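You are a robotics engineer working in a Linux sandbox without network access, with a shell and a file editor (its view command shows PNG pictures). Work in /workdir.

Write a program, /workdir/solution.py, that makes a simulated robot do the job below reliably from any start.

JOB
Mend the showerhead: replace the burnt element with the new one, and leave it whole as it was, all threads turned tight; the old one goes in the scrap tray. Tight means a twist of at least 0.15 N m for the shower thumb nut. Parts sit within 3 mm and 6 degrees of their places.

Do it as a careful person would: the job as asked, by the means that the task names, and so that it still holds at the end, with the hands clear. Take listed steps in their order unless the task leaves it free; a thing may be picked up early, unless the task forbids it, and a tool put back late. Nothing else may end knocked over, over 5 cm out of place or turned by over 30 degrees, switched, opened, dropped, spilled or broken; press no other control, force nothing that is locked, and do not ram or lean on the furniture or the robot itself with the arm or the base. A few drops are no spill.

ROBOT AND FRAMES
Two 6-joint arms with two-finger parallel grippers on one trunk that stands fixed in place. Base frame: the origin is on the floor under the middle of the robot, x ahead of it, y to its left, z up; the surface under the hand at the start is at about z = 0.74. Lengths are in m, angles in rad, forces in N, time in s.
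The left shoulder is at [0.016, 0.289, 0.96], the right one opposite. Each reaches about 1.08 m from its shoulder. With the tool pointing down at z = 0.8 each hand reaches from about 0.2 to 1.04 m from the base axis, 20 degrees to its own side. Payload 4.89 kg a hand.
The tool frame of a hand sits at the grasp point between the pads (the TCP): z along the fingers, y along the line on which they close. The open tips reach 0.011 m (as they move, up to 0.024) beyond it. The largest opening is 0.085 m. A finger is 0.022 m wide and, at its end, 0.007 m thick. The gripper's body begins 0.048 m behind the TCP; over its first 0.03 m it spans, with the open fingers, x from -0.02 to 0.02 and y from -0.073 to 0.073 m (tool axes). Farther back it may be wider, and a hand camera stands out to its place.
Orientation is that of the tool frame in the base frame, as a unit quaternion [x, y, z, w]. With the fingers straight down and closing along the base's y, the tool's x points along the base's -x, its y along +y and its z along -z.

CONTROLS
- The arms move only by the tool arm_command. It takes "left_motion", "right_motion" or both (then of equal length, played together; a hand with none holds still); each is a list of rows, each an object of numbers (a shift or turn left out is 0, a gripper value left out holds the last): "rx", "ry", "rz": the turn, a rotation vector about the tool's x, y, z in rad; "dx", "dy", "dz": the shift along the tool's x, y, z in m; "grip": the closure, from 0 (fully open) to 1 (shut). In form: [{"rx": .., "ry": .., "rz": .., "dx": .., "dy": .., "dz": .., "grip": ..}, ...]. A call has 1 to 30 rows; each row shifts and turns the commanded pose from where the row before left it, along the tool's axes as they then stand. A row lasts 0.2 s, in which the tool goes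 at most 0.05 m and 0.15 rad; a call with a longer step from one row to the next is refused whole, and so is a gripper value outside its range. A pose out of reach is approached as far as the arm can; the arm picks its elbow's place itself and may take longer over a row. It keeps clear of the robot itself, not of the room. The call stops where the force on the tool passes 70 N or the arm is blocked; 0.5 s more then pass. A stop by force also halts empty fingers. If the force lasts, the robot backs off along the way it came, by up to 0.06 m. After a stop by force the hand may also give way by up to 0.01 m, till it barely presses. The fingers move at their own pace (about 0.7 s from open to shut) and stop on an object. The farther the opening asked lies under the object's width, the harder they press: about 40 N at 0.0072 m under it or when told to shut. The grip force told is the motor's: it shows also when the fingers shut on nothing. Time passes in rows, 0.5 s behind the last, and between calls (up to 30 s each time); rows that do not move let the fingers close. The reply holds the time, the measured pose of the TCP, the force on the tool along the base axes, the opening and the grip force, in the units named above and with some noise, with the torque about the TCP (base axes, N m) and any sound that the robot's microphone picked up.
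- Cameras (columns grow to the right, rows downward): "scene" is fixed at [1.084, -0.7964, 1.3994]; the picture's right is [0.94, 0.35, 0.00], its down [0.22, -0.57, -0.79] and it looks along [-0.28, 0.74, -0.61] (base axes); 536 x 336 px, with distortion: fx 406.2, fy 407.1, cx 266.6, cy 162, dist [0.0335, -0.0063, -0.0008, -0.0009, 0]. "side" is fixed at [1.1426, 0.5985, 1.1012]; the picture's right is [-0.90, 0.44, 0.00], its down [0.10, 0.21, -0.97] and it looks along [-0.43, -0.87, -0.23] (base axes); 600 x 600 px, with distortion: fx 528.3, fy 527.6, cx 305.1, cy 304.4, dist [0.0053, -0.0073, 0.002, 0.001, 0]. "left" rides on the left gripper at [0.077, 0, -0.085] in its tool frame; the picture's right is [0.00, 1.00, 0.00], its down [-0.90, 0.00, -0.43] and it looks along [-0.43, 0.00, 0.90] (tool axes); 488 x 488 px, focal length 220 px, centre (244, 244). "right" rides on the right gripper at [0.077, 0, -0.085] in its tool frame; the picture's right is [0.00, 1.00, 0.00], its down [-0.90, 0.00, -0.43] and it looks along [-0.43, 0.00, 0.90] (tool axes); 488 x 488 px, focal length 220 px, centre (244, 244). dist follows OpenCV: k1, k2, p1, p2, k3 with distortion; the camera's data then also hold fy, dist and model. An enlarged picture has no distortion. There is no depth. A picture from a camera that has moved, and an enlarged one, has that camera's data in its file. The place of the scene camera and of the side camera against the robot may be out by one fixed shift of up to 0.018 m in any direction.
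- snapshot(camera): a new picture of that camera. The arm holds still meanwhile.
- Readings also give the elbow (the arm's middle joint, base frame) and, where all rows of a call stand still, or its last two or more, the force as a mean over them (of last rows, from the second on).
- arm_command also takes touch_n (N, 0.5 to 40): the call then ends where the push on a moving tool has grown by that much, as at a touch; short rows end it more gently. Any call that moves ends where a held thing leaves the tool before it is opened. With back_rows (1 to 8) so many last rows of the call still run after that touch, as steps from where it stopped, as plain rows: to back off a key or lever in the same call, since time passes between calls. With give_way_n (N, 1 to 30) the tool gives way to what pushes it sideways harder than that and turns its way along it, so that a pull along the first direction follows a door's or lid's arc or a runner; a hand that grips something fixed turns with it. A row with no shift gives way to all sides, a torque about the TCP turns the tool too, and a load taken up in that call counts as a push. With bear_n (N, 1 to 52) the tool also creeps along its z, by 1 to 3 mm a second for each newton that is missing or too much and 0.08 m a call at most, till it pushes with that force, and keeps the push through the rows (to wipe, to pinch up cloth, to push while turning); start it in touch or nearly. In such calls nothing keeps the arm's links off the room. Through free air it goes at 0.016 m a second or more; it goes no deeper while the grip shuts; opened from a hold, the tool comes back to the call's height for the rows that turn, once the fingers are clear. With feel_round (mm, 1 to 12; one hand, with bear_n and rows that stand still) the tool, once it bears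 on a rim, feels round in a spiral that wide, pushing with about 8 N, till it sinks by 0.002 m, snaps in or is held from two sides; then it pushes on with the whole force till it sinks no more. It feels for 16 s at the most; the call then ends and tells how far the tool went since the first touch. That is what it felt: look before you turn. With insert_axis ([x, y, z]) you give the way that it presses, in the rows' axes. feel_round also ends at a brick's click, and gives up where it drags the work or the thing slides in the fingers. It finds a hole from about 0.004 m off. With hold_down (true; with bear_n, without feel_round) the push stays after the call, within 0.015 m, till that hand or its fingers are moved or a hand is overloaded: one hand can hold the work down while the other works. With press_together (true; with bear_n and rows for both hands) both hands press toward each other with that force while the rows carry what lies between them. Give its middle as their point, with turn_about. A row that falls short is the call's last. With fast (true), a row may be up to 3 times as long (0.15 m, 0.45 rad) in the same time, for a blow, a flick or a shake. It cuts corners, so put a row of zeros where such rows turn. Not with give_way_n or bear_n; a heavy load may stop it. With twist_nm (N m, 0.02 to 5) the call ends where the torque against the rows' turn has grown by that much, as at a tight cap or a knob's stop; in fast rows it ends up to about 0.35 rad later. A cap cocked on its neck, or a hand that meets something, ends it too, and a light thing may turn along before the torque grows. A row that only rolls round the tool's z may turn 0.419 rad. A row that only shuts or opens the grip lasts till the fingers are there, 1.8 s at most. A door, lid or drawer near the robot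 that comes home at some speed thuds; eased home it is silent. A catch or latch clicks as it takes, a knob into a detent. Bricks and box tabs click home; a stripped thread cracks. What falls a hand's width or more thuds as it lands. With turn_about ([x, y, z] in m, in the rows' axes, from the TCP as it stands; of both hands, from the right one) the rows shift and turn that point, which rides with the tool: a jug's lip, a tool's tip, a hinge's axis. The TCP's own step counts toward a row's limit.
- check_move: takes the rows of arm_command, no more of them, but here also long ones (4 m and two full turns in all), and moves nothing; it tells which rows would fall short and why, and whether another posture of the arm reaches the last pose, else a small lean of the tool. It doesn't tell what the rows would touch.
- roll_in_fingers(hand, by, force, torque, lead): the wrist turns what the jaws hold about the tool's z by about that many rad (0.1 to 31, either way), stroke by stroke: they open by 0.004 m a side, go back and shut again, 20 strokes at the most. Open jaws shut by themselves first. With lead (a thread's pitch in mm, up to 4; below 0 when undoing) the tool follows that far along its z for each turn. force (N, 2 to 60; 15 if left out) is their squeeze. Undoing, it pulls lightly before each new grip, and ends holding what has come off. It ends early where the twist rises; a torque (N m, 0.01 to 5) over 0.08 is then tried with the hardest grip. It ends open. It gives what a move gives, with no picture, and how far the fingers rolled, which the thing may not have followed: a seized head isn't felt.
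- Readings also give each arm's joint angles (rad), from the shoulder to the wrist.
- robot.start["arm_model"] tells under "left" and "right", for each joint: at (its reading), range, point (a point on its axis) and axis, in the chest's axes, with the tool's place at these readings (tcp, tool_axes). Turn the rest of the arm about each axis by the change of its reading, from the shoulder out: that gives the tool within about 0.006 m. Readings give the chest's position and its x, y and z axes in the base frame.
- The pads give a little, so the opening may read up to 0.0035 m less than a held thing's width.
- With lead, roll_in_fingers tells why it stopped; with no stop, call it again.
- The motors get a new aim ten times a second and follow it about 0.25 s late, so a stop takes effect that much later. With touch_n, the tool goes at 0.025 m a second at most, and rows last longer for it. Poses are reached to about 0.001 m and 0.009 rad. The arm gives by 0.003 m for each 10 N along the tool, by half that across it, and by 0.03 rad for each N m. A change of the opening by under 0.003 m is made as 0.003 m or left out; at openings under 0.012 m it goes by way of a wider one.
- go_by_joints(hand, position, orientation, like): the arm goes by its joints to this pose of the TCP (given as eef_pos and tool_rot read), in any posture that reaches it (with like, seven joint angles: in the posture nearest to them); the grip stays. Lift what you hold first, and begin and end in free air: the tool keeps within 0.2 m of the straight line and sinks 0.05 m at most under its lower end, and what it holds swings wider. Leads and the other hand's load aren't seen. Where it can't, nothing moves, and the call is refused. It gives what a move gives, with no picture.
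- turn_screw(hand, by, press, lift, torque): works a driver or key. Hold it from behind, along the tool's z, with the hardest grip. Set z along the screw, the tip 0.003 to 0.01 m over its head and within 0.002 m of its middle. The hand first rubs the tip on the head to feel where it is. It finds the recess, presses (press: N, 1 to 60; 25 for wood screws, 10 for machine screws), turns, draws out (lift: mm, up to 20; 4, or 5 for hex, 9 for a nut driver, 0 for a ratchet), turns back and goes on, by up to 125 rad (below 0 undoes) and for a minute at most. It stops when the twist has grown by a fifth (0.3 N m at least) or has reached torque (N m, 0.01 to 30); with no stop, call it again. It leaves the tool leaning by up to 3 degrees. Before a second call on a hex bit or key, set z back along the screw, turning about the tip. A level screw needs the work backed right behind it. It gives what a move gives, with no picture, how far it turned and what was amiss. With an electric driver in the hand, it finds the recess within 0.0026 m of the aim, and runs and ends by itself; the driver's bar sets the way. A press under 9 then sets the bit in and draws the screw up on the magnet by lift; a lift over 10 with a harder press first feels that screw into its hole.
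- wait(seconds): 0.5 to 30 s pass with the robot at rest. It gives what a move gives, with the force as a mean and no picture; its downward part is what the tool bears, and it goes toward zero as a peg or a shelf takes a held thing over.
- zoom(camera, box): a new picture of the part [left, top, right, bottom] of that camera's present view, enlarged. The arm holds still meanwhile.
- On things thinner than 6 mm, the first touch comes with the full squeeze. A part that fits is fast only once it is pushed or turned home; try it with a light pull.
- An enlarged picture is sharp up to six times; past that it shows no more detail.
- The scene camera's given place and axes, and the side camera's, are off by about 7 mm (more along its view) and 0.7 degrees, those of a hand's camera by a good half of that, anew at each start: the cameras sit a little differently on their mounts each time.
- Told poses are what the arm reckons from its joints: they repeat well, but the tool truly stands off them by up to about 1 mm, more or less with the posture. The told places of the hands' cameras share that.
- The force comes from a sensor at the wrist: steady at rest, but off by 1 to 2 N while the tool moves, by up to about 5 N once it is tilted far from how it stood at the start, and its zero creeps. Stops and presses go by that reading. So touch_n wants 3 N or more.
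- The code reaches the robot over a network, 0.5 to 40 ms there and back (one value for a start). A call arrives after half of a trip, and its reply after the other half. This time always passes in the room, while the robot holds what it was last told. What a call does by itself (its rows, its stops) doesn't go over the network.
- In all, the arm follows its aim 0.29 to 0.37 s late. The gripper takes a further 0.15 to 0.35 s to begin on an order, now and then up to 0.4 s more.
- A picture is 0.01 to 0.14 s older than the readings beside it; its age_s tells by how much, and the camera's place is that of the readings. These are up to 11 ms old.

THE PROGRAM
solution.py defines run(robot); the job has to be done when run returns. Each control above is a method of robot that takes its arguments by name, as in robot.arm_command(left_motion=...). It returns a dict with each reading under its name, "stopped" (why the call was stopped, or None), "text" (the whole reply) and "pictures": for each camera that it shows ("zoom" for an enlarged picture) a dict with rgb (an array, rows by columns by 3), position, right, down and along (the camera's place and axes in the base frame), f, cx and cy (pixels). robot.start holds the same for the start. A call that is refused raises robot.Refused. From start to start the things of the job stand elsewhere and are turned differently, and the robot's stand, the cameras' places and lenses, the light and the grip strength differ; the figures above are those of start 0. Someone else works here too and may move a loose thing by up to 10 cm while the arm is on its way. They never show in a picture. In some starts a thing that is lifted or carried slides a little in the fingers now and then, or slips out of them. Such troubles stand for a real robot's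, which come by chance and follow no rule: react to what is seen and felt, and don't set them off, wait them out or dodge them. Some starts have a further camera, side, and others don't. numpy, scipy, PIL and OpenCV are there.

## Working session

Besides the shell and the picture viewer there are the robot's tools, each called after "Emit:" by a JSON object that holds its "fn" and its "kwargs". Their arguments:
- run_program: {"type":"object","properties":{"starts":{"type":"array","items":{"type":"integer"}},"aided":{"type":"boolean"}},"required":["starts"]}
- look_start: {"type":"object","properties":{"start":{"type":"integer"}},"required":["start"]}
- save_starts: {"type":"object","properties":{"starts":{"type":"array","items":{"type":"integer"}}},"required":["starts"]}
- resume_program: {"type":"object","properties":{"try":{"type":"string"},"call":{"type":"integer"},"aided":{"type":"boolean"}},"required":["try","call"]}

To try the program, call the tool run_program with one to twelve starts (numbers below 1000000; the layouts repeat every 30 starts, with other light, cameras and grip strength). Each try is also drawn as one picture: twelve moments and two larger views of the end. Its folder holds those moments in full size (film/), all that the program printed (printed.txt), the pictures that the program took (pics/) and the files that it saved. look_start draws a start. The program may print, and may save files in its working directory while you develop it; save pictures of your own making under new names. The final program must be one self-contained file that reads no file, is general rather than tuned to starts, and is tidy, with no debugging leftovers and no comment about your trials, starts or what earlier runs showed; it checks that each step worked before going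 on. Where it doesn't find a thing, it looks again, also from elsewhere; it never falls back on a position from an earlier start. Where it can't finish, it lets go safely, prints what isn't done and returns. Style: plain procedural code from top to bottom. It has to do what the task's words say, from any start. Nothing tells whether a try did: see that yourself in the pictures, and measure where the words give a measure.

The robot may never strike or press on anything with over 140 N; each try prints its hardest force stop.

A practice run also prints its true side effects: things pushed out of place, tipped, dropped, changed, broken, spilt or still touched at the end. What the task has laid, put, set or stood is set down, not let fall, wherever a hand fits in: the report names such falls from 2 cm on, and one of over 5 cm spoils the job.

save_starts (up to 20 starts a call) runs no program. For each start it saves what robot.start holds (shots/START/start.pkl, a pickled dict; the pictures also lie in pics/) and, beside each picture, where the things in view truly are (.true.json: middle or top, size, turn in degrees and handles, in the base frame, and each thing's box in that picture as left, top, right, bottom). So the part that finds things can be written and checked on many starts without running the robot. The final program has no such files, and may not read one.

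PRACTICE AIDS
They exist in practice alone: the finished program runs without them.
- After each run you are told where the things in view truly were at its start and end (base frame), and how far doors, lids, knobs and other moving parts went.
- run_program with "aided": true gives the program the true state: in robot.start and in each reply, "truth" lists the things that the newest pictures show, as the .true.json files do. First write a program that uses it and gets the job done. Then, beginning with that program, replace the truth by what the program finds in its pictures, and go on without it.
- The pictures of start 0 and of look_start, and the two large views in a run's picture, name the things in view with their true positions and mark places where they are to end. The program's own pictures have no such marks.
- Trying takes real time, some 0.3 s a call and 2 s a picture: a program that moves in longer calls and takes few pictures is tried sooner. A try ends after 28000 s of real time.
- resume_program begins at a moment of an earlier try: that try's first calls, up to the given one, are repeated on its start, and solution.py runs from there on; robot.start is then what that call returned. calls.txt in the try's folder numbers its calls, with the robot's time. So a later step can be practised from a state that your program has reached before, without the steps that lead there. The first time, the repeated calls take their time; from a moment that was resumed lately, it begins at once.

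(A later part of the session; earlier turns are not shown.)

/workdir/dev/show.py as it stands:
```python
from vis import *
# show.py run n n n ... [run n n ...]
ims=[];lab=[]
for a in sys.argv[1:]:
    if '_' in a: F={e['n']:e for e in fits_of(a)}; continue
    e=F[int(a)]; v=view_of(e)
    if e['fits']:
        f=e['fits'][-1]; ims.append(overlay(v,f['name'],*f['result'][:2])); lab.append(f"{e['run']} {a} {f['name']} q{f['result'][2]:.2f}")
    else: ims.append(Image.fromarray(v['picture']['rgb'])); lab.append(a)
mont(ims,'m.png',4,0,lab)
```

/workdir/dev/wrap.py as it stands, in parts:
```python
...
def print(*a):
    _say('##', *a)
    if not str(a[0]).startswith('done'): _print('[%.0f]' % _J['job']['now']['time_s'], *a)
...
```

```bash
cd /workdir && grep -n 'fit nut' runs/014_start*/log.txt | cut -c1-220 | head -90
```

```text
runs/014_start1/log.txt:33:  40.3 c32   fit nut q 0.55 [ 881.7 -189.8  850.8] moved [0.  0.6 0. ] yaw 5.1 tilt 0.0 err [ 1.7  0.2 -0.2] yaw 110 tilt 0 t 0.2
runs/014_start1/log.txt:68: 117.6 c67   fit nut q 0.51 [ 709.5 -242.1  747.8] moved [ 1.1 -0.6  0. ] yaw -6.5 tilt 0.0 err [ 1.5 -0.1 -0.2] yaw -22 tilt 0 t 0.2
runs/014_start1/log.txt:300: 399.4 c295   fit nut q 0.53 [ 709.6 -242.1  747.8] moved [ 0.1  0.1 -0. ] yaw -6.2 tilt 0.0 err [ 1.6 -0.1 -0.2] yaw -22 tilt 0 t 0.2
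runs/014_start1/log.txt:309: 410.0 c304   fit nut q 0.65 [ 886.4 -264.1  872.1] moved [ 1.2 -3.7 -3.9] yaw -5.2 tilt 3.6 err [ 1.4 -4.1 -3.9] yaw -21 tilt 0 t 0.2
runs/014_start1/log.txt:313: 412.1 c308   fit nut q 0.60 [ 885.4 -193.4  872.3] moved [ 0.2  0.4 -0.5] yaw -4.5 tilt 1.9 err [ 1.4 -3.4 -4.7] yaw -21 tilt 0 t 0.2
runs/014_start10/log.txt:33:  44.0 c32   fit nut q 0.65 [ 850.3 -479.7  850.3] moved [-0.   0.7 -0. ] yaw 8.1 tilt 0.0 err [-0.7  0.3 -0.7] yaw 84 tilt 0 t 0.2
runs/014_start10/log.txt:67: 122.5 c66   fit nut q 0.59 [ 714.1 -556.8  747.3] moved [-0.1  1.  -0. ] yaw -13.5 tilt 0.0 err [-0.9  0.2 -0.7] yaw -29 tilt 0 t 0.2
runs/014_start11/log.txt:33:  41.6 c32   fit nut q 0.55 [ 835.7 -148.6  850. ] moved [0.4 0.6 0. ] yaw -10.7 tilt 0.0 err [ 0.7  0.4 -1. ] yaw 95 tilt 0 t 0.2
runs/014_start11/log.txt:68: 121.3 c67   fit nut q 0.60 [ 700.1 -351.4  747. ] moved [-0.2  0.9 -0. ] yaw 5.7 tilt 0.0 err [-0.9  0.6 -1. ] yaw -40 tilt 0 t 0.2
runs/014_start11/log.txt:325: 441.3 c320   fit nut q 0.57 [ 700.1 -351.6  747. ] moved [-0.  -0.2  0. ] yaw 5.2 tilt 0.0 err [-0.9  0.4 -1. ] yaw -40 tilt 0 t 0.2
runs/014_start11/log.txt:334: 454.3 c329   fit nut q 0.61 [ 836.3 -218.3  871.5] moved [-0.2 -2.7 -4. ] yaw 6.1 tilt 1.1 err [ 0.3 -2.3 -5.5] yaw -40 tilt 0 t 0.2
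runs/014_start11/log.txt:338: 456.6 c333   fit nut q 0.52 [ 836.1 -148.8  871.9] moved [-0.   0.1  0.3] yaw 5.9 tilt 3.6 err [ 0.1 -2.8 -5.1] yaw -40 tilt 0 t 0.2
runs/014_start11/log.txt:347: 467.0 c341   fit nut q 0.61 [ 700.2 -351.5  747. ] moved [-0.   2.7 -0. ] yaw 5.8 tilt 0.0 err [ 0.2  0.5 -1. ] yaw -40 tilt 0 t 0.2
runs/014_start11/log.txt:356: 477.1 c350   fit nut q 0.61 [ 836.1 -219.1  872.3] moved [ 0.1 -3.1 -3.8] yaw 6.0 tilt 0.8 err [ 0.1 -3.1 -4.7] yaw -39 tilt 0 t 0.2
runs/014_start11/log.txt:360: 479.4 c354   fit nut q 0.55 [ 836.3 -149.1  872.2] moved [ 0.1 -0.3 -0.4] yaw 4.4 tilt 2.1 err [ 0.3 -3.1 -5.8] yaw -39 tilt 0 t 0.2
runs/014_start11/log.txt:373: 506.0 c366   fit nut q 0.17 [ 836.  -150.8  850. ] moved [-0.2 -1.8  0. ] yaw 2.7 tilt 0.0 err [ 87.  -89.8 102. ] yaw 128 tilt 180 t 0.2
runs/014_start11/log.txt:378: 514.7 c372   fit nut q 0.50 [748.7 -62.  747. ] moved [2.9 0.9 0. ] yaw -7.2 tilt 0.0 err [-0.3 -1.  -1. ] yaw 128 tilt 180 t 0.3
runs/014_start11/log.txt:387: 526.2 c381   fit nut q 0.60 [ 835.5 -218.4  875.6] moved [-0.5 -2.2 -0.8] yaw -7.0 tilt 5.5 err [-0.5 -3.4 -1.4] yaw 128 tilt 180 t 0.2
runs/014_start11/log.txt:391: 528.6 c385   fit nut q 0.58 [ 835.4 -148.6  875.3] moved [-0.2  0.5  0.2] yaw -7.8 tilt 5.7 err [-0.6 -2.6 -1.7] yaw 128 tilt 180 t 0.2
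runs/014_start11/log.txt:400: 538.3 c393   fit nut q 0.55 [748.  -62.2 747. ] moved [0.4 1.5 0. ] yaw -7.2 tilt 0.0 err [ 0.  -1.2 -1. ] yaw 128 tilt 180 t 0.2
runs/014_start11/log.txt:409: 549.2 c402   fit nut q 0.63 [ 836.  -217.6  876.8] moved [-0.3 -1.2  1.5] yaw -7.9 tilt 7.2 err [ 0.  -2.6 -0.2] yaw 127 tilt 178 t 0.2
runs/014_start11/log.txt:413: 551.5 c406   fit nut q 0.62 [ 835.7 -148.7  877.2] moved [-0.2  0.3 -0.1] yaw -8.0 tilt 7.3 err [-0.3 -2.7  0.2] yaw 127 tilt 178 t 0.2
runs/014_start12/log.txt:44:  61.1 c43   fit nut q 0.56 [ 884.7 -151.1  850.9] moved [ 0.3  0.5 -0. ] yaw -8.3 tilt 0.0 err [ 0.7 -0.1 -0.1] yaw 125 tilt 0 t 0.2
runs/014_start12/log.txt:79: 139.7 c78   fit nut q 0.55 [ 908.2 -307.9  747.9] moved [ 0.6  0.4 -0. ] yaw 5.7 tilt 0.0 err [ 1.2 -0.9 -0.1] yaw -9 tilt 0 t 0.2
runs/014_start12/log.txt:314: 435.4 c309   fit nut q 0.57 [ 908.3 -307.6  747.9] moved [0.1 0.3 0. ] yaw 5.4 tilt 0.0 err [ 0.3 -0.6 -0.1] yaw -9 tilt 0 t 0.2
runs/014_start12/log.txt:323: 446.1 c318   fit nut q 0.55 [ 887.5 -222.6  873.4] moved [ 1.  -3.3 -3.5] yaw 3.1 tilt 1.9 err [ 0.5 -3.6 -3.6] yaw -10 tilt 0 t 0.2
runs/014_start12/log.txt:327: 448.4 c322   fit nut q 0.63 [ 886.7 -152.7  872.3] moved [-0.4 -0.7 -1.5] yaw 6.1 tilt 1.5 err [ 0.7 -3.7 -4.7] yaw -10 tilt 0 t 0.2
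runs/014_start12/log.txt:329: 449.6 c324   fit nut q 0.61 [ 887.7 -151.8  872.7] moved [0.4 0.3 0.5] yaw 5.0 tilt 0.6 err [ 0.7 -3.8 -4.3] yaw -10 tilt 0 t 0.2
runs/014_start12/log.txt:342: 476.1 c336   fit nut q 0.15 [ 885.2 -154.1  850.9] moved [-1.8 -1.7  0. ] yaw 12.7 tilt 0.0 err [  15.2 -125.1  108.9] yaw -53 tilt 84 t 0.2
runs/014_start12/log.txt:347: 484.7 c342   fit nut q 0.19 [868.7 -30.1 747.9] moved [-5.5 -4.3 -0. ] yaw -4.0 tilt 0.0 err [-1.3 -1.1  5.9] yaw -53 tilt 84 t 0.2
runs/014_start12/log.txt:350: 486.9 c345   fit nut q 0.17 [ 844.5 -101.6  747.9] moved [  3.6 -25.    0. ] yaw -2.4 tilt 0.0 err [-25.5 -72.6   5.9] yaw -53 tilt 84 t 0.2
runs/014_start12/log.txt:355: 495.7 c351   fit nut q 0.26 [865.2 -29.7 747.9] moved [18.7 28.4 -0. ] yaw -4.1 tilt 0.0 err [-4.8 -0.7  5.9] yaw -53 tilt 84 t 0.2
runs/014_start12/log.txt:361: 503.2 c356   fit nut q 0.16 [ 885.  -153.8  850.9] moved [-2.  -1.7  0. ] yaw 7.6 tilt 0.0 err [  15.  -124.8  108.9] yaw -53 tilt 84 t 0.2
runs/014_start12/log.txt:366: 511.9 c362   fit nut q 0.20 [871.8 -31.5 747.9] moved [-3.2 -4.1 -0. ] yaw 6.3 tilt 0.0 err [ 1.8 -2.5  5.9] yaw -53 tilt 84 t 0.3
runs/014_start12/log.txt:369: 514.2 c365   fit nut q 0.17 [ 844.5 -102.   747.9] moved [  4.4 -25.4   0. ] yaw -5.4 tilt 0.0 err [-25.5 -73.    5.9] yaw -53 tilt 84 t 0.3
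runs/014_start12/log.txt:374: 522.9 c371   fit nut q 0.20 [866.9 -30.8 747.9] moved [-7.1 -8.  -0. ] yaw -6.4 tilt 0.0 err [-3.1 -1.8  5.9] yaw -53 tilt 84 t 0.3
runs/014_start12/log.txt:377: 525.2 c374   fit nut q 0.20 [838.6 -90.9 747.9] moved [  3.3 -19.7  -0. ] yaw -0.3 tilt 0.0 err [-31.4 -61.9   5.9] yaw -53 tilt 84 t 0.3
runs/014_start12/log.txt:383: 532.6 c379   fit nut q 0.16 [ 888.2 -152.2  850.9] moved [1.6 0.1 0. ] yaw -1.0 tilt 0.0 err [  18.2 -123.2  108.9] yaw -53 tilt 84 t 0.2
runs/014_start12/log.txt:388: 541.3 c385   fit nut q 0.23 [866.5 -34.2 747.9] moved [-8.6 -6.8 -0. ] yaw -21.3 tilt 0.0 err [-3.5 -5.2  5.9] yaw -53 tilt 84 t 0.3
runs/014_start12/log.txt:391: 543.6 c388   fit nut q 0.17 [ 846.3 -100.5  747.9] moved [  5.4 -24.1   0. ] yaw -4.4 tilt 0.0 err [-23.7 -71.5   5.9] yaw -53 tilt 84 t 0.3
runs/014_start12/log.txt:396: 552.2 c394   fit nut q 0.22 [866.5 -34.3 747.9] moved [ -7.  -11.4  -0. ] yaw 6.8 tilt 0.0 err [-3.5 -5.3  5.9] yaw -53 tilt 84 t 0.3
runs/014_start12/log.txt:399: 554.3 c397   fit nut q 0.16 [ 847.  -101.4  747.9] moved [ 10.4 -31.9   0. ] yaw -13.0 tilt 0.0 err [-23.  -72.4   5.9] yaw -53 tilt 84 t 0.3
runs/014_start2/log.txt:32:  41.3 c31   fit nut q 0.63 [ 760.7 -137.1  850.4] moved [ 0.1  0.5 -0. ] yaw -0.1 tilt 0.0 err [ 0.7  0.9 -0.6] yaw 76 tilt 0 t 0.2
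runs/014_start2/log.txt:67: 119.9 c66   fit nut q 0.59 [ 816.8 -379.9  747.4] moved [ 0.9 -0.3  0. ] yaw 14.6 tilt 0.0 err [ 0.8  0.1 -0.6] yaw -61 tilt 0 t 0.2
runs/014_start2/log.txt:325: 415.8 c318   fit nut q 0.50 [ 817.  -379.7  747.4] moved [0.2 0.1 0. ] yaw -14.1 tilt 0.0 err [ 1.   0.3 -0.6] yaw -61 tilt 0 t 0.2
runs/014_start2/log.txt:334: 426.9 c327   fit nut q 0.66 [ 764.3 -208.8  872.5] moved [ 0.7 -3.3 -3.6] yaw -17.1 tilt 3.3 err [ 0.3 -2.8 -4.5] yaw -61 tilt 0 t 0.2
runs/014_start2/log.txt:338: 429.2 c331   fit nut q 0.61 [ 763.6 -138.2  872. ] moved [ 0.  -0.1 -0.3] yaw -16.5 tilt 2.8 err [ 0.6 -3.2 -4. ] yaw -61 tilt 0 t 0.2
runs/014_start2/log.txt:351: 457.1 c343   fit nut q 0.17 [ 766.  -140.   850.4] moved [ 2.9 -1.4  0. ] yaw 15.6 tilt 0.0 err [  58.  -104.   102.4] yaw 161 tilt 180 t 0.2
runs/014_start2/log.txt:356: 465.7 c349   fit nut q 0.27 [677.3 277.2 747.4] moved [-27.  -30.4   0. ] yaw -16.0 tilt 0.0 err [-30.7 313.2  -0.6] yaw 161 tilt 180 t 0.2
runs/014_start2/log.txt:359: 469.3 c352   fit nut q 0.20 [777.8 -77.4 747.4] moved [-15.3 -27.9   0. ] yaw -1.8 tilt 0.0 err [ 69.8 -41.4  -0.6] yaw 161 tilt 180 t 0.2
runs/014_start2/log.txt:364: 477.9 c358   fit nut q 0.19 [784.4 -35.8 747.4] moved [ -7.9 -18.6  -0. ] yaw -0.4 tilt 0.0 err [76.4  0.2 -0.6] yaw 161 tilt 180 t 0.3
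runs/014_start2/log.txt:370: 485.4 c363   fit nut q 0.19 [ 761.9 -139.2  850.4] moved [-1.6 -0.4 -0. ] yaw 5.8 tilt 0.0 err [  53.9 -103.2  102.4] yaw 161 tilt 180 t 0.2
runs/014_start2/log.txt:375: 494.1 c369   fit nut q 0.29 [676.8 281.2 747.4] moved [-29.1 -26.5   0. ] yaw 4.6 tilt 0.0 err [-31.2 317.2  -0.6] yaw 161 tilt 180 t 0.2
runs/014_start2/log.txt:378: 497.7 c372   fit nut q 0.23 [777.4 -77.6 747.4] moved [-15.8 -28.4   0. ] yaw 1.8 tilt 0.0 err [ 69.4 -41.6  -0.6] yaw 161 tilt 180 t 0.2
runs/014_start2/log.txt:383: 506.2 c378   fit nut q 0.17 [784.6 -35.4 747.4] moved [ -7.5 -18.   -0. ] yaw 2.3 tilt 0.0 err [76.6  0.6 -0.6] yaw 161 tilt 180 t 0.2
runs/014_start2/log.txt:389: 513.7 c383   fit nut q 0.17 [ 765.9 -139.1  850.4] moved [ 2.5 -0.5 -0. ] yaw -9.5 tilt 0.0 err [  57.9 -103.1  102.4] yaw 161 tilt 180 t 0.2
runs/014_start2/log.txt:394: 522.6 c389   fit nut q 0.27 [677.1 277.3 747.4] moved [-29.  -30.6   0. ] yaw -17.0 tilt 0.0 err [-30.9 313.3  -0.6] yaw 161 tilt 180 t 0.3
runs/014_start2/log.txt:397: 526.3 c392   fit nut q 0.20 [780.4 -65.4 747.4] moved [-12.8 -16.7   0. ] yaw 4.9 tilt 0.0 err [ 72.4 -29.4  -0.6] yaw 161 tilt 180 t 0.3
runs/014_start2/log.txt:402: 536.6 c398   fit nut q 0.18 [784.6 -35.7 747.4] moved [ -7.2 -18.4  -0. ] yaw 2.8 tilt 0.0 err [76.6  0.3 -0.6] yaw 161 tilt 180 t 0.3
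runs/014_start3/log.txt:33:  41.8 c32   fit nut q 0.52 [ 867.5 -197.2  850.6] moved [0.3 0.7 0. ] yaw -8.0 tilt 0.0 err [ 1.5 -0.2 -0.4] yaw 95 tilt 0 t 0.2
runs/014_start3/log.txt:69: 123.0 c68   fit nut q 0.61 [ 866.9 -383.9  747.6] moved [ 0.8 -0.1 -0. ] yaw 9.1 tilt 0.0 err [ 0.9  0.1 -0.4] yaw -36 tilt 0 t 0.2
runs/014_start3/log.txt:303: 412.9 c296   fit nut q 0.57 [ 867.2 -383.9  747.6] moved [ 0.3 -0.1  0. ] yaw 9.1 tilt 0.0 err [ 1.2  0.1 -0.4] yaw -36 tilt 0 t 0.2
runs/014_start3/log.txt:312: 424.1 c305   fit nut q 0.61 [ 871.7 -269.4  873.7] moved [ 1.3 -2.9 -2.7] yaw 9.1 tilt 3.8 err [ 1.7 -3.4 -3.3] yaw -35 tilt 0 t 0.2
runs/014_start3/log.txt:316: 426.6 c309   fit nut q 0.62 [ 870.4 -199.7  872.5] moved [ 0.1 -0.7 -1.2] yaw 9.6 tilt 3.7 err [ 1.4 -3.7 -4.5] yaw -35 tilt 0 t 0.2
runs/014_start3/log.txt:318: 427.7 c311   fit nut q 0.59 [ 870.4 -199.6  872.6] moved [-0.   0.1  0.1] yaw 9.3 tilt 3.4 err [ 1.4 -3.6 -4.4] yaw -35 tilt 0 t 0.2
runs/014_start3/log.txt:327: 437.6 c319   fit nut q 0.47 [ 868.1 -383.7  747.6] moved [-0.1  3.6  0. ] yaw 13.2 tilt 0.0 err [ 1.1  0.3 -0.4] yaw -35 tilt 0 t 0.2
runs/014_start3/log.txt:336: 447.7 c328   fit nut q 0.66 [ 871.  -269.9  872.6] moved [ 1.1 -3.8 -3.9] yaw 9.7 tilt 1.7 err [ 1.  -3.9 -4.4] yaw -35 tilt 0 t 0.2
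runs/014_start3/log.txt:340: 450.1 c332   fit nut q 0.62 [ 870.  -199.2  872.6] moved [ 0.   0.3 -0.4] yaw 10.0 tilt 0.7 err [ 1.  -3.2 -4.4] yaw -35 tilt 0 t 0.2
runs/014_start3/log.txt:353: 477.3 c344   fit nut q 0.17 [ 872.4 -199.   850.6] moved [ 2.4  1.3 -0. ] yaw 5.4 tilt 0.0 err [  2.4 -34.   22.6] yaw 11 tilt 90 t 0.2
runs/014_start3/log.txt:358: 486.1 c350   fit nut q 0.27 [669.4 239.5 747.6] moved [-25.8 -30.2   0. ] yaw 13.8 tilt 0.0 err [-200.6  404.5  -80.4] yaw 11 tilt 90 t 0.3
runs/014_start3/log.txt:361: 490.0 c353   fit nut q 0.22 [ 860.9 -136.7  747.6] moved [ -5. -25.   0.] yaw -11.5 tilt 0.0 err [ -9.1  28.3 -80.4] yaw 11 tilt 90 t 0.3
runs/014_start3/log.txt:366: 498.7 c359   fit nut q 0.21 [ 858.8 -119.2  747.6] moved [  1.1 -24.1   0. ] yaw 14.8 tilt 0.0 err [-11.2  45.8 -80.4] yaw 11 tilt 90 t 0.3
runs/014_start3/log.txt:372: 506.2 c364   fit nut q 0.17 [ 867.3 -199.7  850.6] moved [-2.6  0.7 -0. ] yaw 2.8 tilt 0.0 err [ -2.7 -34.7  22.6] yaw 11 tilt 90 t 0.2
runs/014_start3/log.txt:377: 515.0 c370   fit nut q 0.27 [669.1 239.4 747.6] moved [-25.7 -30.5   0. ] yaw -1.0 tilt 0.0 err [-200.9  404.4  -80.4] yaw 11 tilt 90 t 0.3
runs/014_start3/log.txt:380: 518.9 c373   fit nut q 0.23 [ 860.4 -136.1  747.6] moved [ -6.8 -25.1   0. ] yaw 13.9 tilt 0.0 err [ -9.6  28.9 -80.4] yaw 11 tilt 90 t 0.3
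runs/014_start3/log.txt:385: 527.6 c379   fit nut q 0.21 [ 859.3 -126.4  747.6] moved [  2.  -30.6   0. ] yaw 15.3 tilt 0.0 err [-10.7  38.6 -80.4] yaw 11 tilt 90 t 0.3
runs/014_start4/log.txt:33:  42.6 c32   fit nut q 0.57 [ 751.9 -148.4  850.6] moved [0.4 0.7 0. ] yaw -8.0 tilt 0.0 err [-1.1  0.6 -0.4] yaw 127 tilt 0 t 0.2
runs/014_start4/log.txt:68: 123.5 c67   fit nut q 0.57 [ 684.6 -390.5  747.6] moved [-1.2  1.5 -0. ] yaw 6.1 tilt 0.0 err [-1.4  0.5 -0.4] yaw -9 tilt 0 t 0.2
runs/014_start4/log.txt:343: 466.5 c338   fit nut q 0.62 [ 684.5 -390.8  747.6] moved [-0.2 -0.3 -0. ] yaw 5.9 tilt 0.0 err [-1.5  0.2 -0.4] yaw -9 tilt 0 t 0.2
runs/014_start4/log.txt:352: 478.2 c347   fit nut q 0.51 [ 749.  -219.5  872.5] moved [-0.9 -3.4 -3.8] yaw 3.8 tilt 4.7 err [-1.  -3.5 -3.5] yaw -10 tilt 0 t 0.2
runs/014_start4/log.txt:356: 480.5 c351   fit nut q 0.53 [ 749.2 -149.   871.7] moved [ 0.2 -0.1 -1. ] yaw 5.5 tilt 1.8 err [-0.8 -4.  -5.3] yaw -10 tilt 0 t 0.2
runs/014_start4/log.txt:358: 481.6 c353   fit nut q 0.54 [ 749.1 -148.8  872. ] moved [-0.1  0.1  0.2] yaw 5.3 tilt 0.7 err [-0.9 -3.8 -5. ] yaw -10 tilt 0 t 0.2
runs/014_start4/log.txt:371: 508.4 c365   fit nut q 0.16 [ 747.2 -149.2  850.6] moved [-2.4 -0.6  0. ] yaw 3.9 tilt 0.0 err [ 13.2 -26.2  22.6] yaw -140 tilt 90 t 0.2
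runs/014_start4/log.txt:376: 517.1 c371   fit nut q 0.17 [699.9 -83.  747.6] moved [-0.7 -9.8  0. ] yaw -7.6 tilt 0.0 err [-34.1  40.  -80.4] yaw -140 tilt 90 t 0.3
runs/014_start4/log.txt:381: 525.9 c377   fit nut q 0.26 [710.4 -98.6 747.6] moved [ 24.6 -33.7   0. ] yaw 7.9 tilt 0.0 err [-23.6  24.4 -80.4] yaw -140 tilt 90 t 0.3
runs/014_start4/log.txt:387: 533.4 c382   fit nut q 0.19 [ 750.3 -149.8  850.6] moved [ 0.8 -1.2  0. ] yaw -0.4 tilt 0.0 err [ 16.3 -26.8  22.6] yaw -140 tilt 90 t 0.2
runs/014_start4/log.txt:392: 542.4 c388   fit nut q 0.25 [709.6 -98.1 747.6] moved [  8.1 -25.6  -0. ] yaw 6.9 tilt 0.0 err [-24.4  24.9 -80.4] yaw -140 tilt 90 t 0.3
runs/014_start4/log.txt:397: 551.1 c394   fit nut q 0.19 [707.8 -95.3 747.6] moved [ 22.3 -29.5   0. ] yaw 6.6 tilt 0.0 err [-26.2  27.7 -80.4] yaw -140 tilt 90 t 0.3
runs/014_start4/log.txt:403: 558.7 c399   fit nut q 0.17 [ 749.  -149.9  850.6] moved [-0.5 -1.3  0. ] yaw 11.5 tilt 0.0 err [ 15.  -26.9  22.6] yaw -140 tilt 90 t 0.2
runs/014_start4/log.txt:408: 567.6 c405   fit nut q 0.19 [703.8 -86.3 747.6] moved [  2.9 -14.2  -0. ] yaw 2.1 tilt 0.0 err [-30.2  36.7 -80.4] yaw -140 tilt 90 t 0.3
```

```bash
cd /workdir && python3 dev/show.py 014_start1 32 295 304 308 014_start11 329 333 381 385 && python3 -c "
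from PIL import Image
im=Image.open('m.png'); print(im.size)"
```

```text
(1952, 976)
```

View /workdir/m.png

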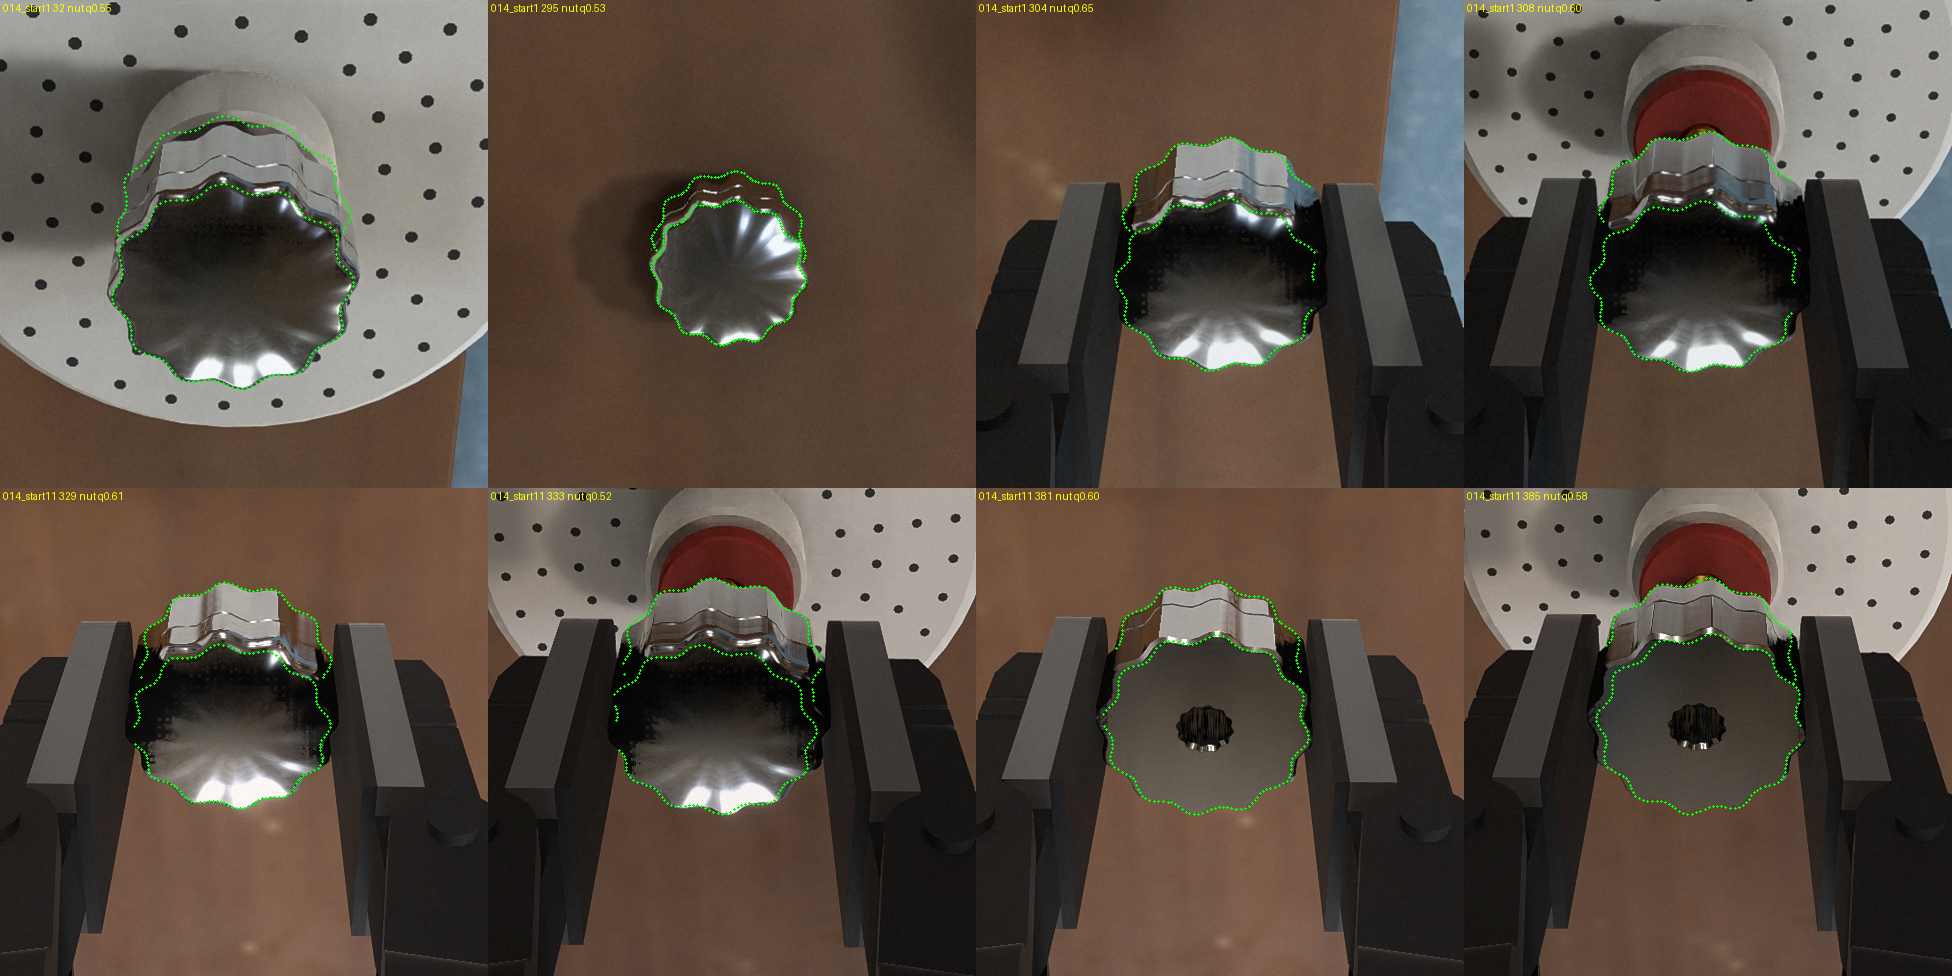

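```bash
cd /workdir && show(){ echo "=== $1"; grep -n -B$3 -A$4 "$2" runs/014_start$1/log.txt | cut -c1-250 | head -$(( $3 + $4 + 1 )); }; show 8 'rose is not between' 7 12; show 10 'rose is not between' 5 10; show 4 'chamber is not between' 5 14; show 6 'spreader is not between' 5 12
```

```text
=== 8
96- 156.2 c95   fit rose q 0.96 [ 838.7 -197.5  781.7] moved [ 0. -0.  0.] yaw 21.4 tilt 0.0 err [ 0.7 -0.5 -0.3] yaw 67 tilt 0 t 0.0
97- 157.7 c96 arm 1 r [ 838.  -197.5  903. ] [-90.1   0. ] F [-0.3  0.4  0.4] Mz 0.01 gap 0.0461
98- 158.6 c97 go_ 0 r [ 838.8 -198.   902.8] [-90.1   0. ] F [ 0.  -0.4  0.4] Mz 0.01 gap 0.0461
99- 159.5 c98 arm 1 r [ 838.9 -197.9  871.3] [-90.1   0. ] F [-0.1  0.6  0.5] Mz 0.02 gap 0.0461
100- 160.8 c99 arm 3 touch_n r [ 839.  -198.   859.2] [-90.1   0. ] F [-0.4  0.1  0.4] Mz 0.03 gap 0.0461
101- 163.0 c100 arm 1 r [ 838.7 -198.   859.2] [-90.   0.] F [-1.5  0.3  0.6] Mz 0.04 gap 0.0261
102- 164.7 c101 arm 5 r [ 838.7 -197.9  945. ] [-90.1   0. ] F [-0.4  0.5 -0.4] Mz -0.01 gap 0.0 stopped in row 5 (right hand): the held thing left the tool; the commanded pose is now the measured one
103: 164.7 ## trouble: the rose is not between the fingers
104- 166.2 c102 arm 1 r [ 838.8 -197.9  945.1] [-90.1   0. ] F [-0.2  0.5 -0.4] Mz -0.01 gap 0.0447
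105- 169.3 c103 arm 12 r [ 759.5 -150.4 1157.1] [-0.1  0.1] F [-0.4 -0.1 -0.2] Mz 0.02 gap 0.0447
106- 170.2 c104 go_ 0 r [ 760.3 -149.7 1157.5] [-0.1  0.1] F [-0.2  0.  -0.1] Mz 0.01 gap 0.0447
107- 173.4 c106 arm 12 r [ 838.8 -197.8  903.4] [-90.2  -0. ] F [-0.3 -0.1 -0.1] Mz 0.02 gap 0.0447
108- 174.3 c107 go_ 0 r [ 838.8 -197.9  903.1] [-90.    0.1] F [-0.5 -0.1 -0.1] Mz 0.02 gap 0.0447
109- 174.3 c108   fit rose q 0.07 [ 846.3 -208.6  781.7] moved [  7.7 -11.1   0. ] yaw -22.7 tilt 0.0 err [  8.3 -12.6 -11.3] yaw 69 tilt 14 t 0.1
110- 174.3 c109   fit body q 0.20 [ 837.8 -197.   747.6] moved [-0.8  0.5 -0. ] yaw -16.0 tilt 0.0  t 0.2
111- 177.9 c110 arm 12 r [ 760.  -149.8 1156.1] [-0.1 -0.1] F [-0.3  0.4 -0.6] Mz -0.03 gap 0.0447
112- 178.8 c111 go_ 0 r [ 759.8 -149.8 1157.9] [-0.2 -0.1] F [-0.5  0.2 -0.3] Mz 0.01 gap 0.0447
113- 182.1 c113 arm 12 r [ 843.9 -191.9  903. ] [-89.8   0.2] F [-0.5  0.3  0. ] Mz 0.01 gap 0.0447
114- 183.0 c114 go_ 0 r [ 843.8 -191.9  903.2] [-89.8   0.2] F [-0.5  0.1  0. ] Mz 0.03 gap 0.0447
115- 183.0 c115   fit rose q 0.04 [ 846.6 -207.2  781.6] moved [  3.1 -15.6   0. ] yaw -20.1 tilt 0.0 err [  8.6 -11.2 -11.4] yaw 69 tilt 14 t 0.8
=== 10
97- 161.4 c96 go_ 0 r [ 850.9 -479.8  902.9] [-89.8  -0.1] F [0.4 0.1 0.1] Mz 0.0 gap 0.0462
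98- 162.3 c97 arm 1 r [ 850.8 -479.8  871.4] [-89.8  -0.1] F [0.2 0.8 0.6] Mz 0.01 gap 0.0462
99- 163.6 c98 arm 3 touch_n r [ 851.  -480.   858.4] [-89.8  -0.1] F [0.7 0.5 0.8] Mz 0.0 gap 0.0462
100- 165.5 c99 arm 1 r [ 851.  -479.9  858.5] [-89.9  -0.2] F [0.1 1.2 0.8] Mz -0.01 gap 0.0275
101- 167.3 c100 arm 5 r [ 851.  -479.7  945.1] [-89.9  -0.1] F [0.  0.4 0.2] Mz 0.0 gap 0.0 stopped in row 5 (right hand): the held thing left the tool; the commanded pose is now the measured one
102: 167.3 ## trouble: the rose is not between the fingers
103- 168.8 c101 arm 1 r [ 851.1 -479.7  945. ] [-89.9  -0.1] F [0.1 0.4 0.2] Mz -0.01 gap 0.0449
104- 171.9 c102 arm 12 r [ 759.2 -149.5 1156.9] [ 0.  -0.1] F [0.4 0.8 0.4] Mz -0.02 gap 0.0449
105- 172.8 c103 go_ 0 r [ 760.  -149.8 1156.9] [-0. -0.] F [1.  0.7 0.5] Mz -0.01 gap 0.0449
106- 175.9 c105 arm 12 r [ 851.4 -479.7  903.1] [-90.2   0.1] F [0.3 0.7 0.3] Mz -0.02 gap 0.0449
107- 176.8 c106 go_ 0 r [ 851.2 -479.9  902.8] [-89.9  -0.2] F [0.3 0.7 1. ] Mz -0.02 gap 0.0449
108- 176.8 c107   fit rose q 0.12 [ 849.2 -480.8  781.3] moved [-2.2 -0.8  0. ] yaw -6.5 tilt 0.0 err [ 0.2 -1.8  3.3] yaw 81 tilt 7 t 0.2
109- 176.8 c108   fit body q 0.16 [ 850.5 -479.8  747.3] moved [-0.8  0.2  0. ] yaw -37.6 tilt 0.0  t 0.3
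110- 180.5 c109 arm 12 r [ 759.9 -149.5 1156.9] [-0.  -0.2] F [-0.1  0.1  0.4] Mz -0.03 gap 0.0449
111- 181.4 c110 go_ 0 r [ 760.1 -149.8 1156.8] [-0.1 -0.2] F [ 0.  -0.2  0.7] Mz -0.02 gap 0.0449
112- 184.6 c112 arm 12 r [ 845.8 -461.1  903.4] [-89.8   0.2] F [0.2 0.4 0.6] Mz 0.0 gap 0.0449
=== 4
209- 320.5 c208 arm 1 r [795.5  15.8 902.7] [-89.8   0. ] F [0.  0.  0.6] Mz 0.0 gap 0.0757
210- 321.4 c209 go_ 0 r [795.9  16.6 902.8] [-89.8   0. ] F [-0.2  0.   0.7] Mz 0.0 gap 0.0757
211- 322.7 c210 arm 3 r [795.7  15.9 806.1] [-89.8  -0.1] F [-0.1  0.4  0.5] Mz -0.01 gap 0.0757
212- 324.0 c211 arm 3 touch_n r [795.8  16.5 791.1] [-89.8   0. ] F [-0.1 -0.2 -0.1] Mz 0.0 gap 0.0757
213- 325.9 c212 arm 1 r [795.8  16.5 791.1] [-89.8   0. ] F [ 0.  -0.1  0.1] Mz 0.0 gap 0.0
214: 325.9 ## trouble: the chamber is not between the fingers
215- 327.4 c213 arm 1 r [795.8  16.5 791.1] [-89.8   0. ] F [-0.1 -0.1  0.2] Mz 0.0 gap 0.0447
216- 328.8 c214 arm 3 r [795.6  16.5 902.6] [-89.8   0. ] F [1.  0.3 0.1] Mz -0.02 gap 0.0447
217- 330.5 c215 arm 5 r [ 749.2 -148.3  902.4] [-89.8   0.1] F [0.3 0.1 0.8] Mz -0.01 gap 0.0447
218- 331.4 c216 go_ 0 r [ 749.2 -148.3  902.5] [-89.8   0. ] F [0.6 0.4 0.2] Mz 0.0 gap 0.0447
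219- 331.4 c217   fit body q 0.73 [ 749.6 -149.1  747.6] moved [-0.1 -0.1 -0. ] yaw -51.8 tilt 0.0  t 0.2
220- 331.4 c218   fit chamber q 0.19 [ 753.2 -150.1  777.6] moved [ 3.6 -1.   0. ] yaw 2.0 tilt 0.0 err [  36.2 -171.1   29.6] yaw 125 tilt 0 t 0.1
221- 334.8 c219 arm 12 r [ 760.  -150.  1156.6] [ 0.  -0.2] F [-0.3  0.2  0.2] Mz -0.01 gap 0.0447
222- 335.7 c220 go_ 0 r [ 760.3 -150.  1157.6] [ 0.  -0.2] F [-0.2  0.1 -0.4] Mz -0.02 gap 0.0447
223- 339.1 c222 arm 12 r [700.8 -75.6 903. ] [-90.   -0.1] F [-0.1  0.1  0.3] Mz -0.01 gap 0.0447
224- 340.1 c223 go_ 0 r [700.8 -75.6 902.9] [-89.8  -0.1] F [0.  0.  0.3] Mz -0.02 gap 0.0447
225- 340.1 c224   fit chamber q 0.20 [703.7 -70.9 747.6] moved [ 3.1  4.7 -0. ] yaw -1.8 tilt 0.0 err [-13.3 -91.9  -0.4] yaw 125 tilt 0 t 0.2
226- 341.6 c225 arm 3 r [713.9  21.9 902.9] [-89.8  -0.2] F [-0.3  0.1 -0.2] Mz -0.01 gap 0.0447
227- 342.5 c226 go_ 0 r [713.8  21.9 902.7] [-89.8  -0.1] F [-0.5 -0.1  0.1] Mz -0.02 gap 0.0447
228- 342.5 c227   fit chamber q 0.72 [715.5  20.4 747.6] moved [ 1.5 -1.7  0. ] yaw 0.0 tilt 0.0 err [-1.5 -0.6 -0.4] yaw 125 tilt 0 t 0.2
=== 6
233- 331.2 c231 arm 1 r [772.3  61.3 902.5] [-89.8   0. ] F [-0.5 -0.1  0.6] Mz -0.02 gap 0.0657
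234- 332.1 c232 go_ 0 r [771.4  62.2 902.5] [-89.8   0. ] F [-0.4  0.2  0.6] Mz -0.02 gap 0.0657
235- 333.6 c233 arm 4 r [771.9  62.  777.2] [-89.8   0. ] F [-0.2 -0.1  1. ] Mz -0.02 gap 0.0657
236- 334.6 c234 arm 2 touch_n r [771.9  61.9 770.2] [-89.8   0. ] F [-0.1  1.   0.9] Mz 0.0 gap 0.0657
237- 336.5 c235 arm 1 r [772.   62.2 771.7] [-89.8   0. ] F [-0.9  0.6  4.1] Mz -0.03 gap 0.0
238: 336.5 ## trouble: the spreader is not between the fingers
239- 338.0 c236 arm 1 r [771.8  61.9 770.1] [-89.8   0. ] F [-0.5  0.6  0.8] Mz -0.01 gap 0.0448
240- 339.5 c237 arm 4 r [771.9  62.1 902.7] [-89.8   0.1] F [-0.9 -0.1  0.6] Mz -0.01 gap 0.0448
241- 341.4 c238 arm 6 r [ 881.8 -113.2  902.8] [-89.8   0.2] F [-0.7  0.7  0.6] Mz -0.02 gap 0.0448
242- 342.3 c239 go_ 0 r [ 881.3 -112.6  902.2] [-89.8   0. ] F [-1.1  0.4  0.7] Mz -0.03 gap 0.0448
243- 342.3 c240   fit body q 0.76 [ 881.5 -112.2  747.6] moved [-0.2  0.3  0. ] yaw -4.0 tilt 0.0  t 0.2
244- 342.3 c241   fit spreader q 0.27 [ 878.6 -109.7  817.6] moved [-2.9  2.5  0. ] yaw 0.1 tilt 0.0 err [  27.6 -169.7   69.6] yaw 114 tilt 0 t 0.1
245- 345.7 c242 arm 12 r [ 759.6 -150.  1156.6] [ 0.1 -0. ] F [-0.2  0.2  0.1] Mz -0.03 gap 0.0448
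246- 346.5 c243 go_ 0 r [ 759.9 -150.3 1157.5] [0.  0.1] F [-0.1  0.2 -0.4] Mz -0.02 gap 0.0448
247- 350.0 c245 arm 12 r [812.1  36.7 903. ] [-89.7   0. ] F [-0.8  1.   0.5] Mz -0.02 gap 0.0448
248- 350.9 c246 go_ 0 r [812.1  36.7 903. ] [-90.2   0.1] F [-0.4  0.3  0.4] Mz -0.01 gap 0.0448
249- 350.9 c247   fit spreader q 0.82 [851.   58.9 747.6] moved [ 1.2 -0.2 -0. ] yaw -2.8 tilt 0.0 err [ 0.  -1.1 -0.4] yaw 114 tilt 0 t 0.2
250- 352.6 c248 arm 1 r [812.1  36.7 902.9] [-90.2   0.1] F [-0.4  0.3  0.6] Mz -0.02 gap 0.065
```

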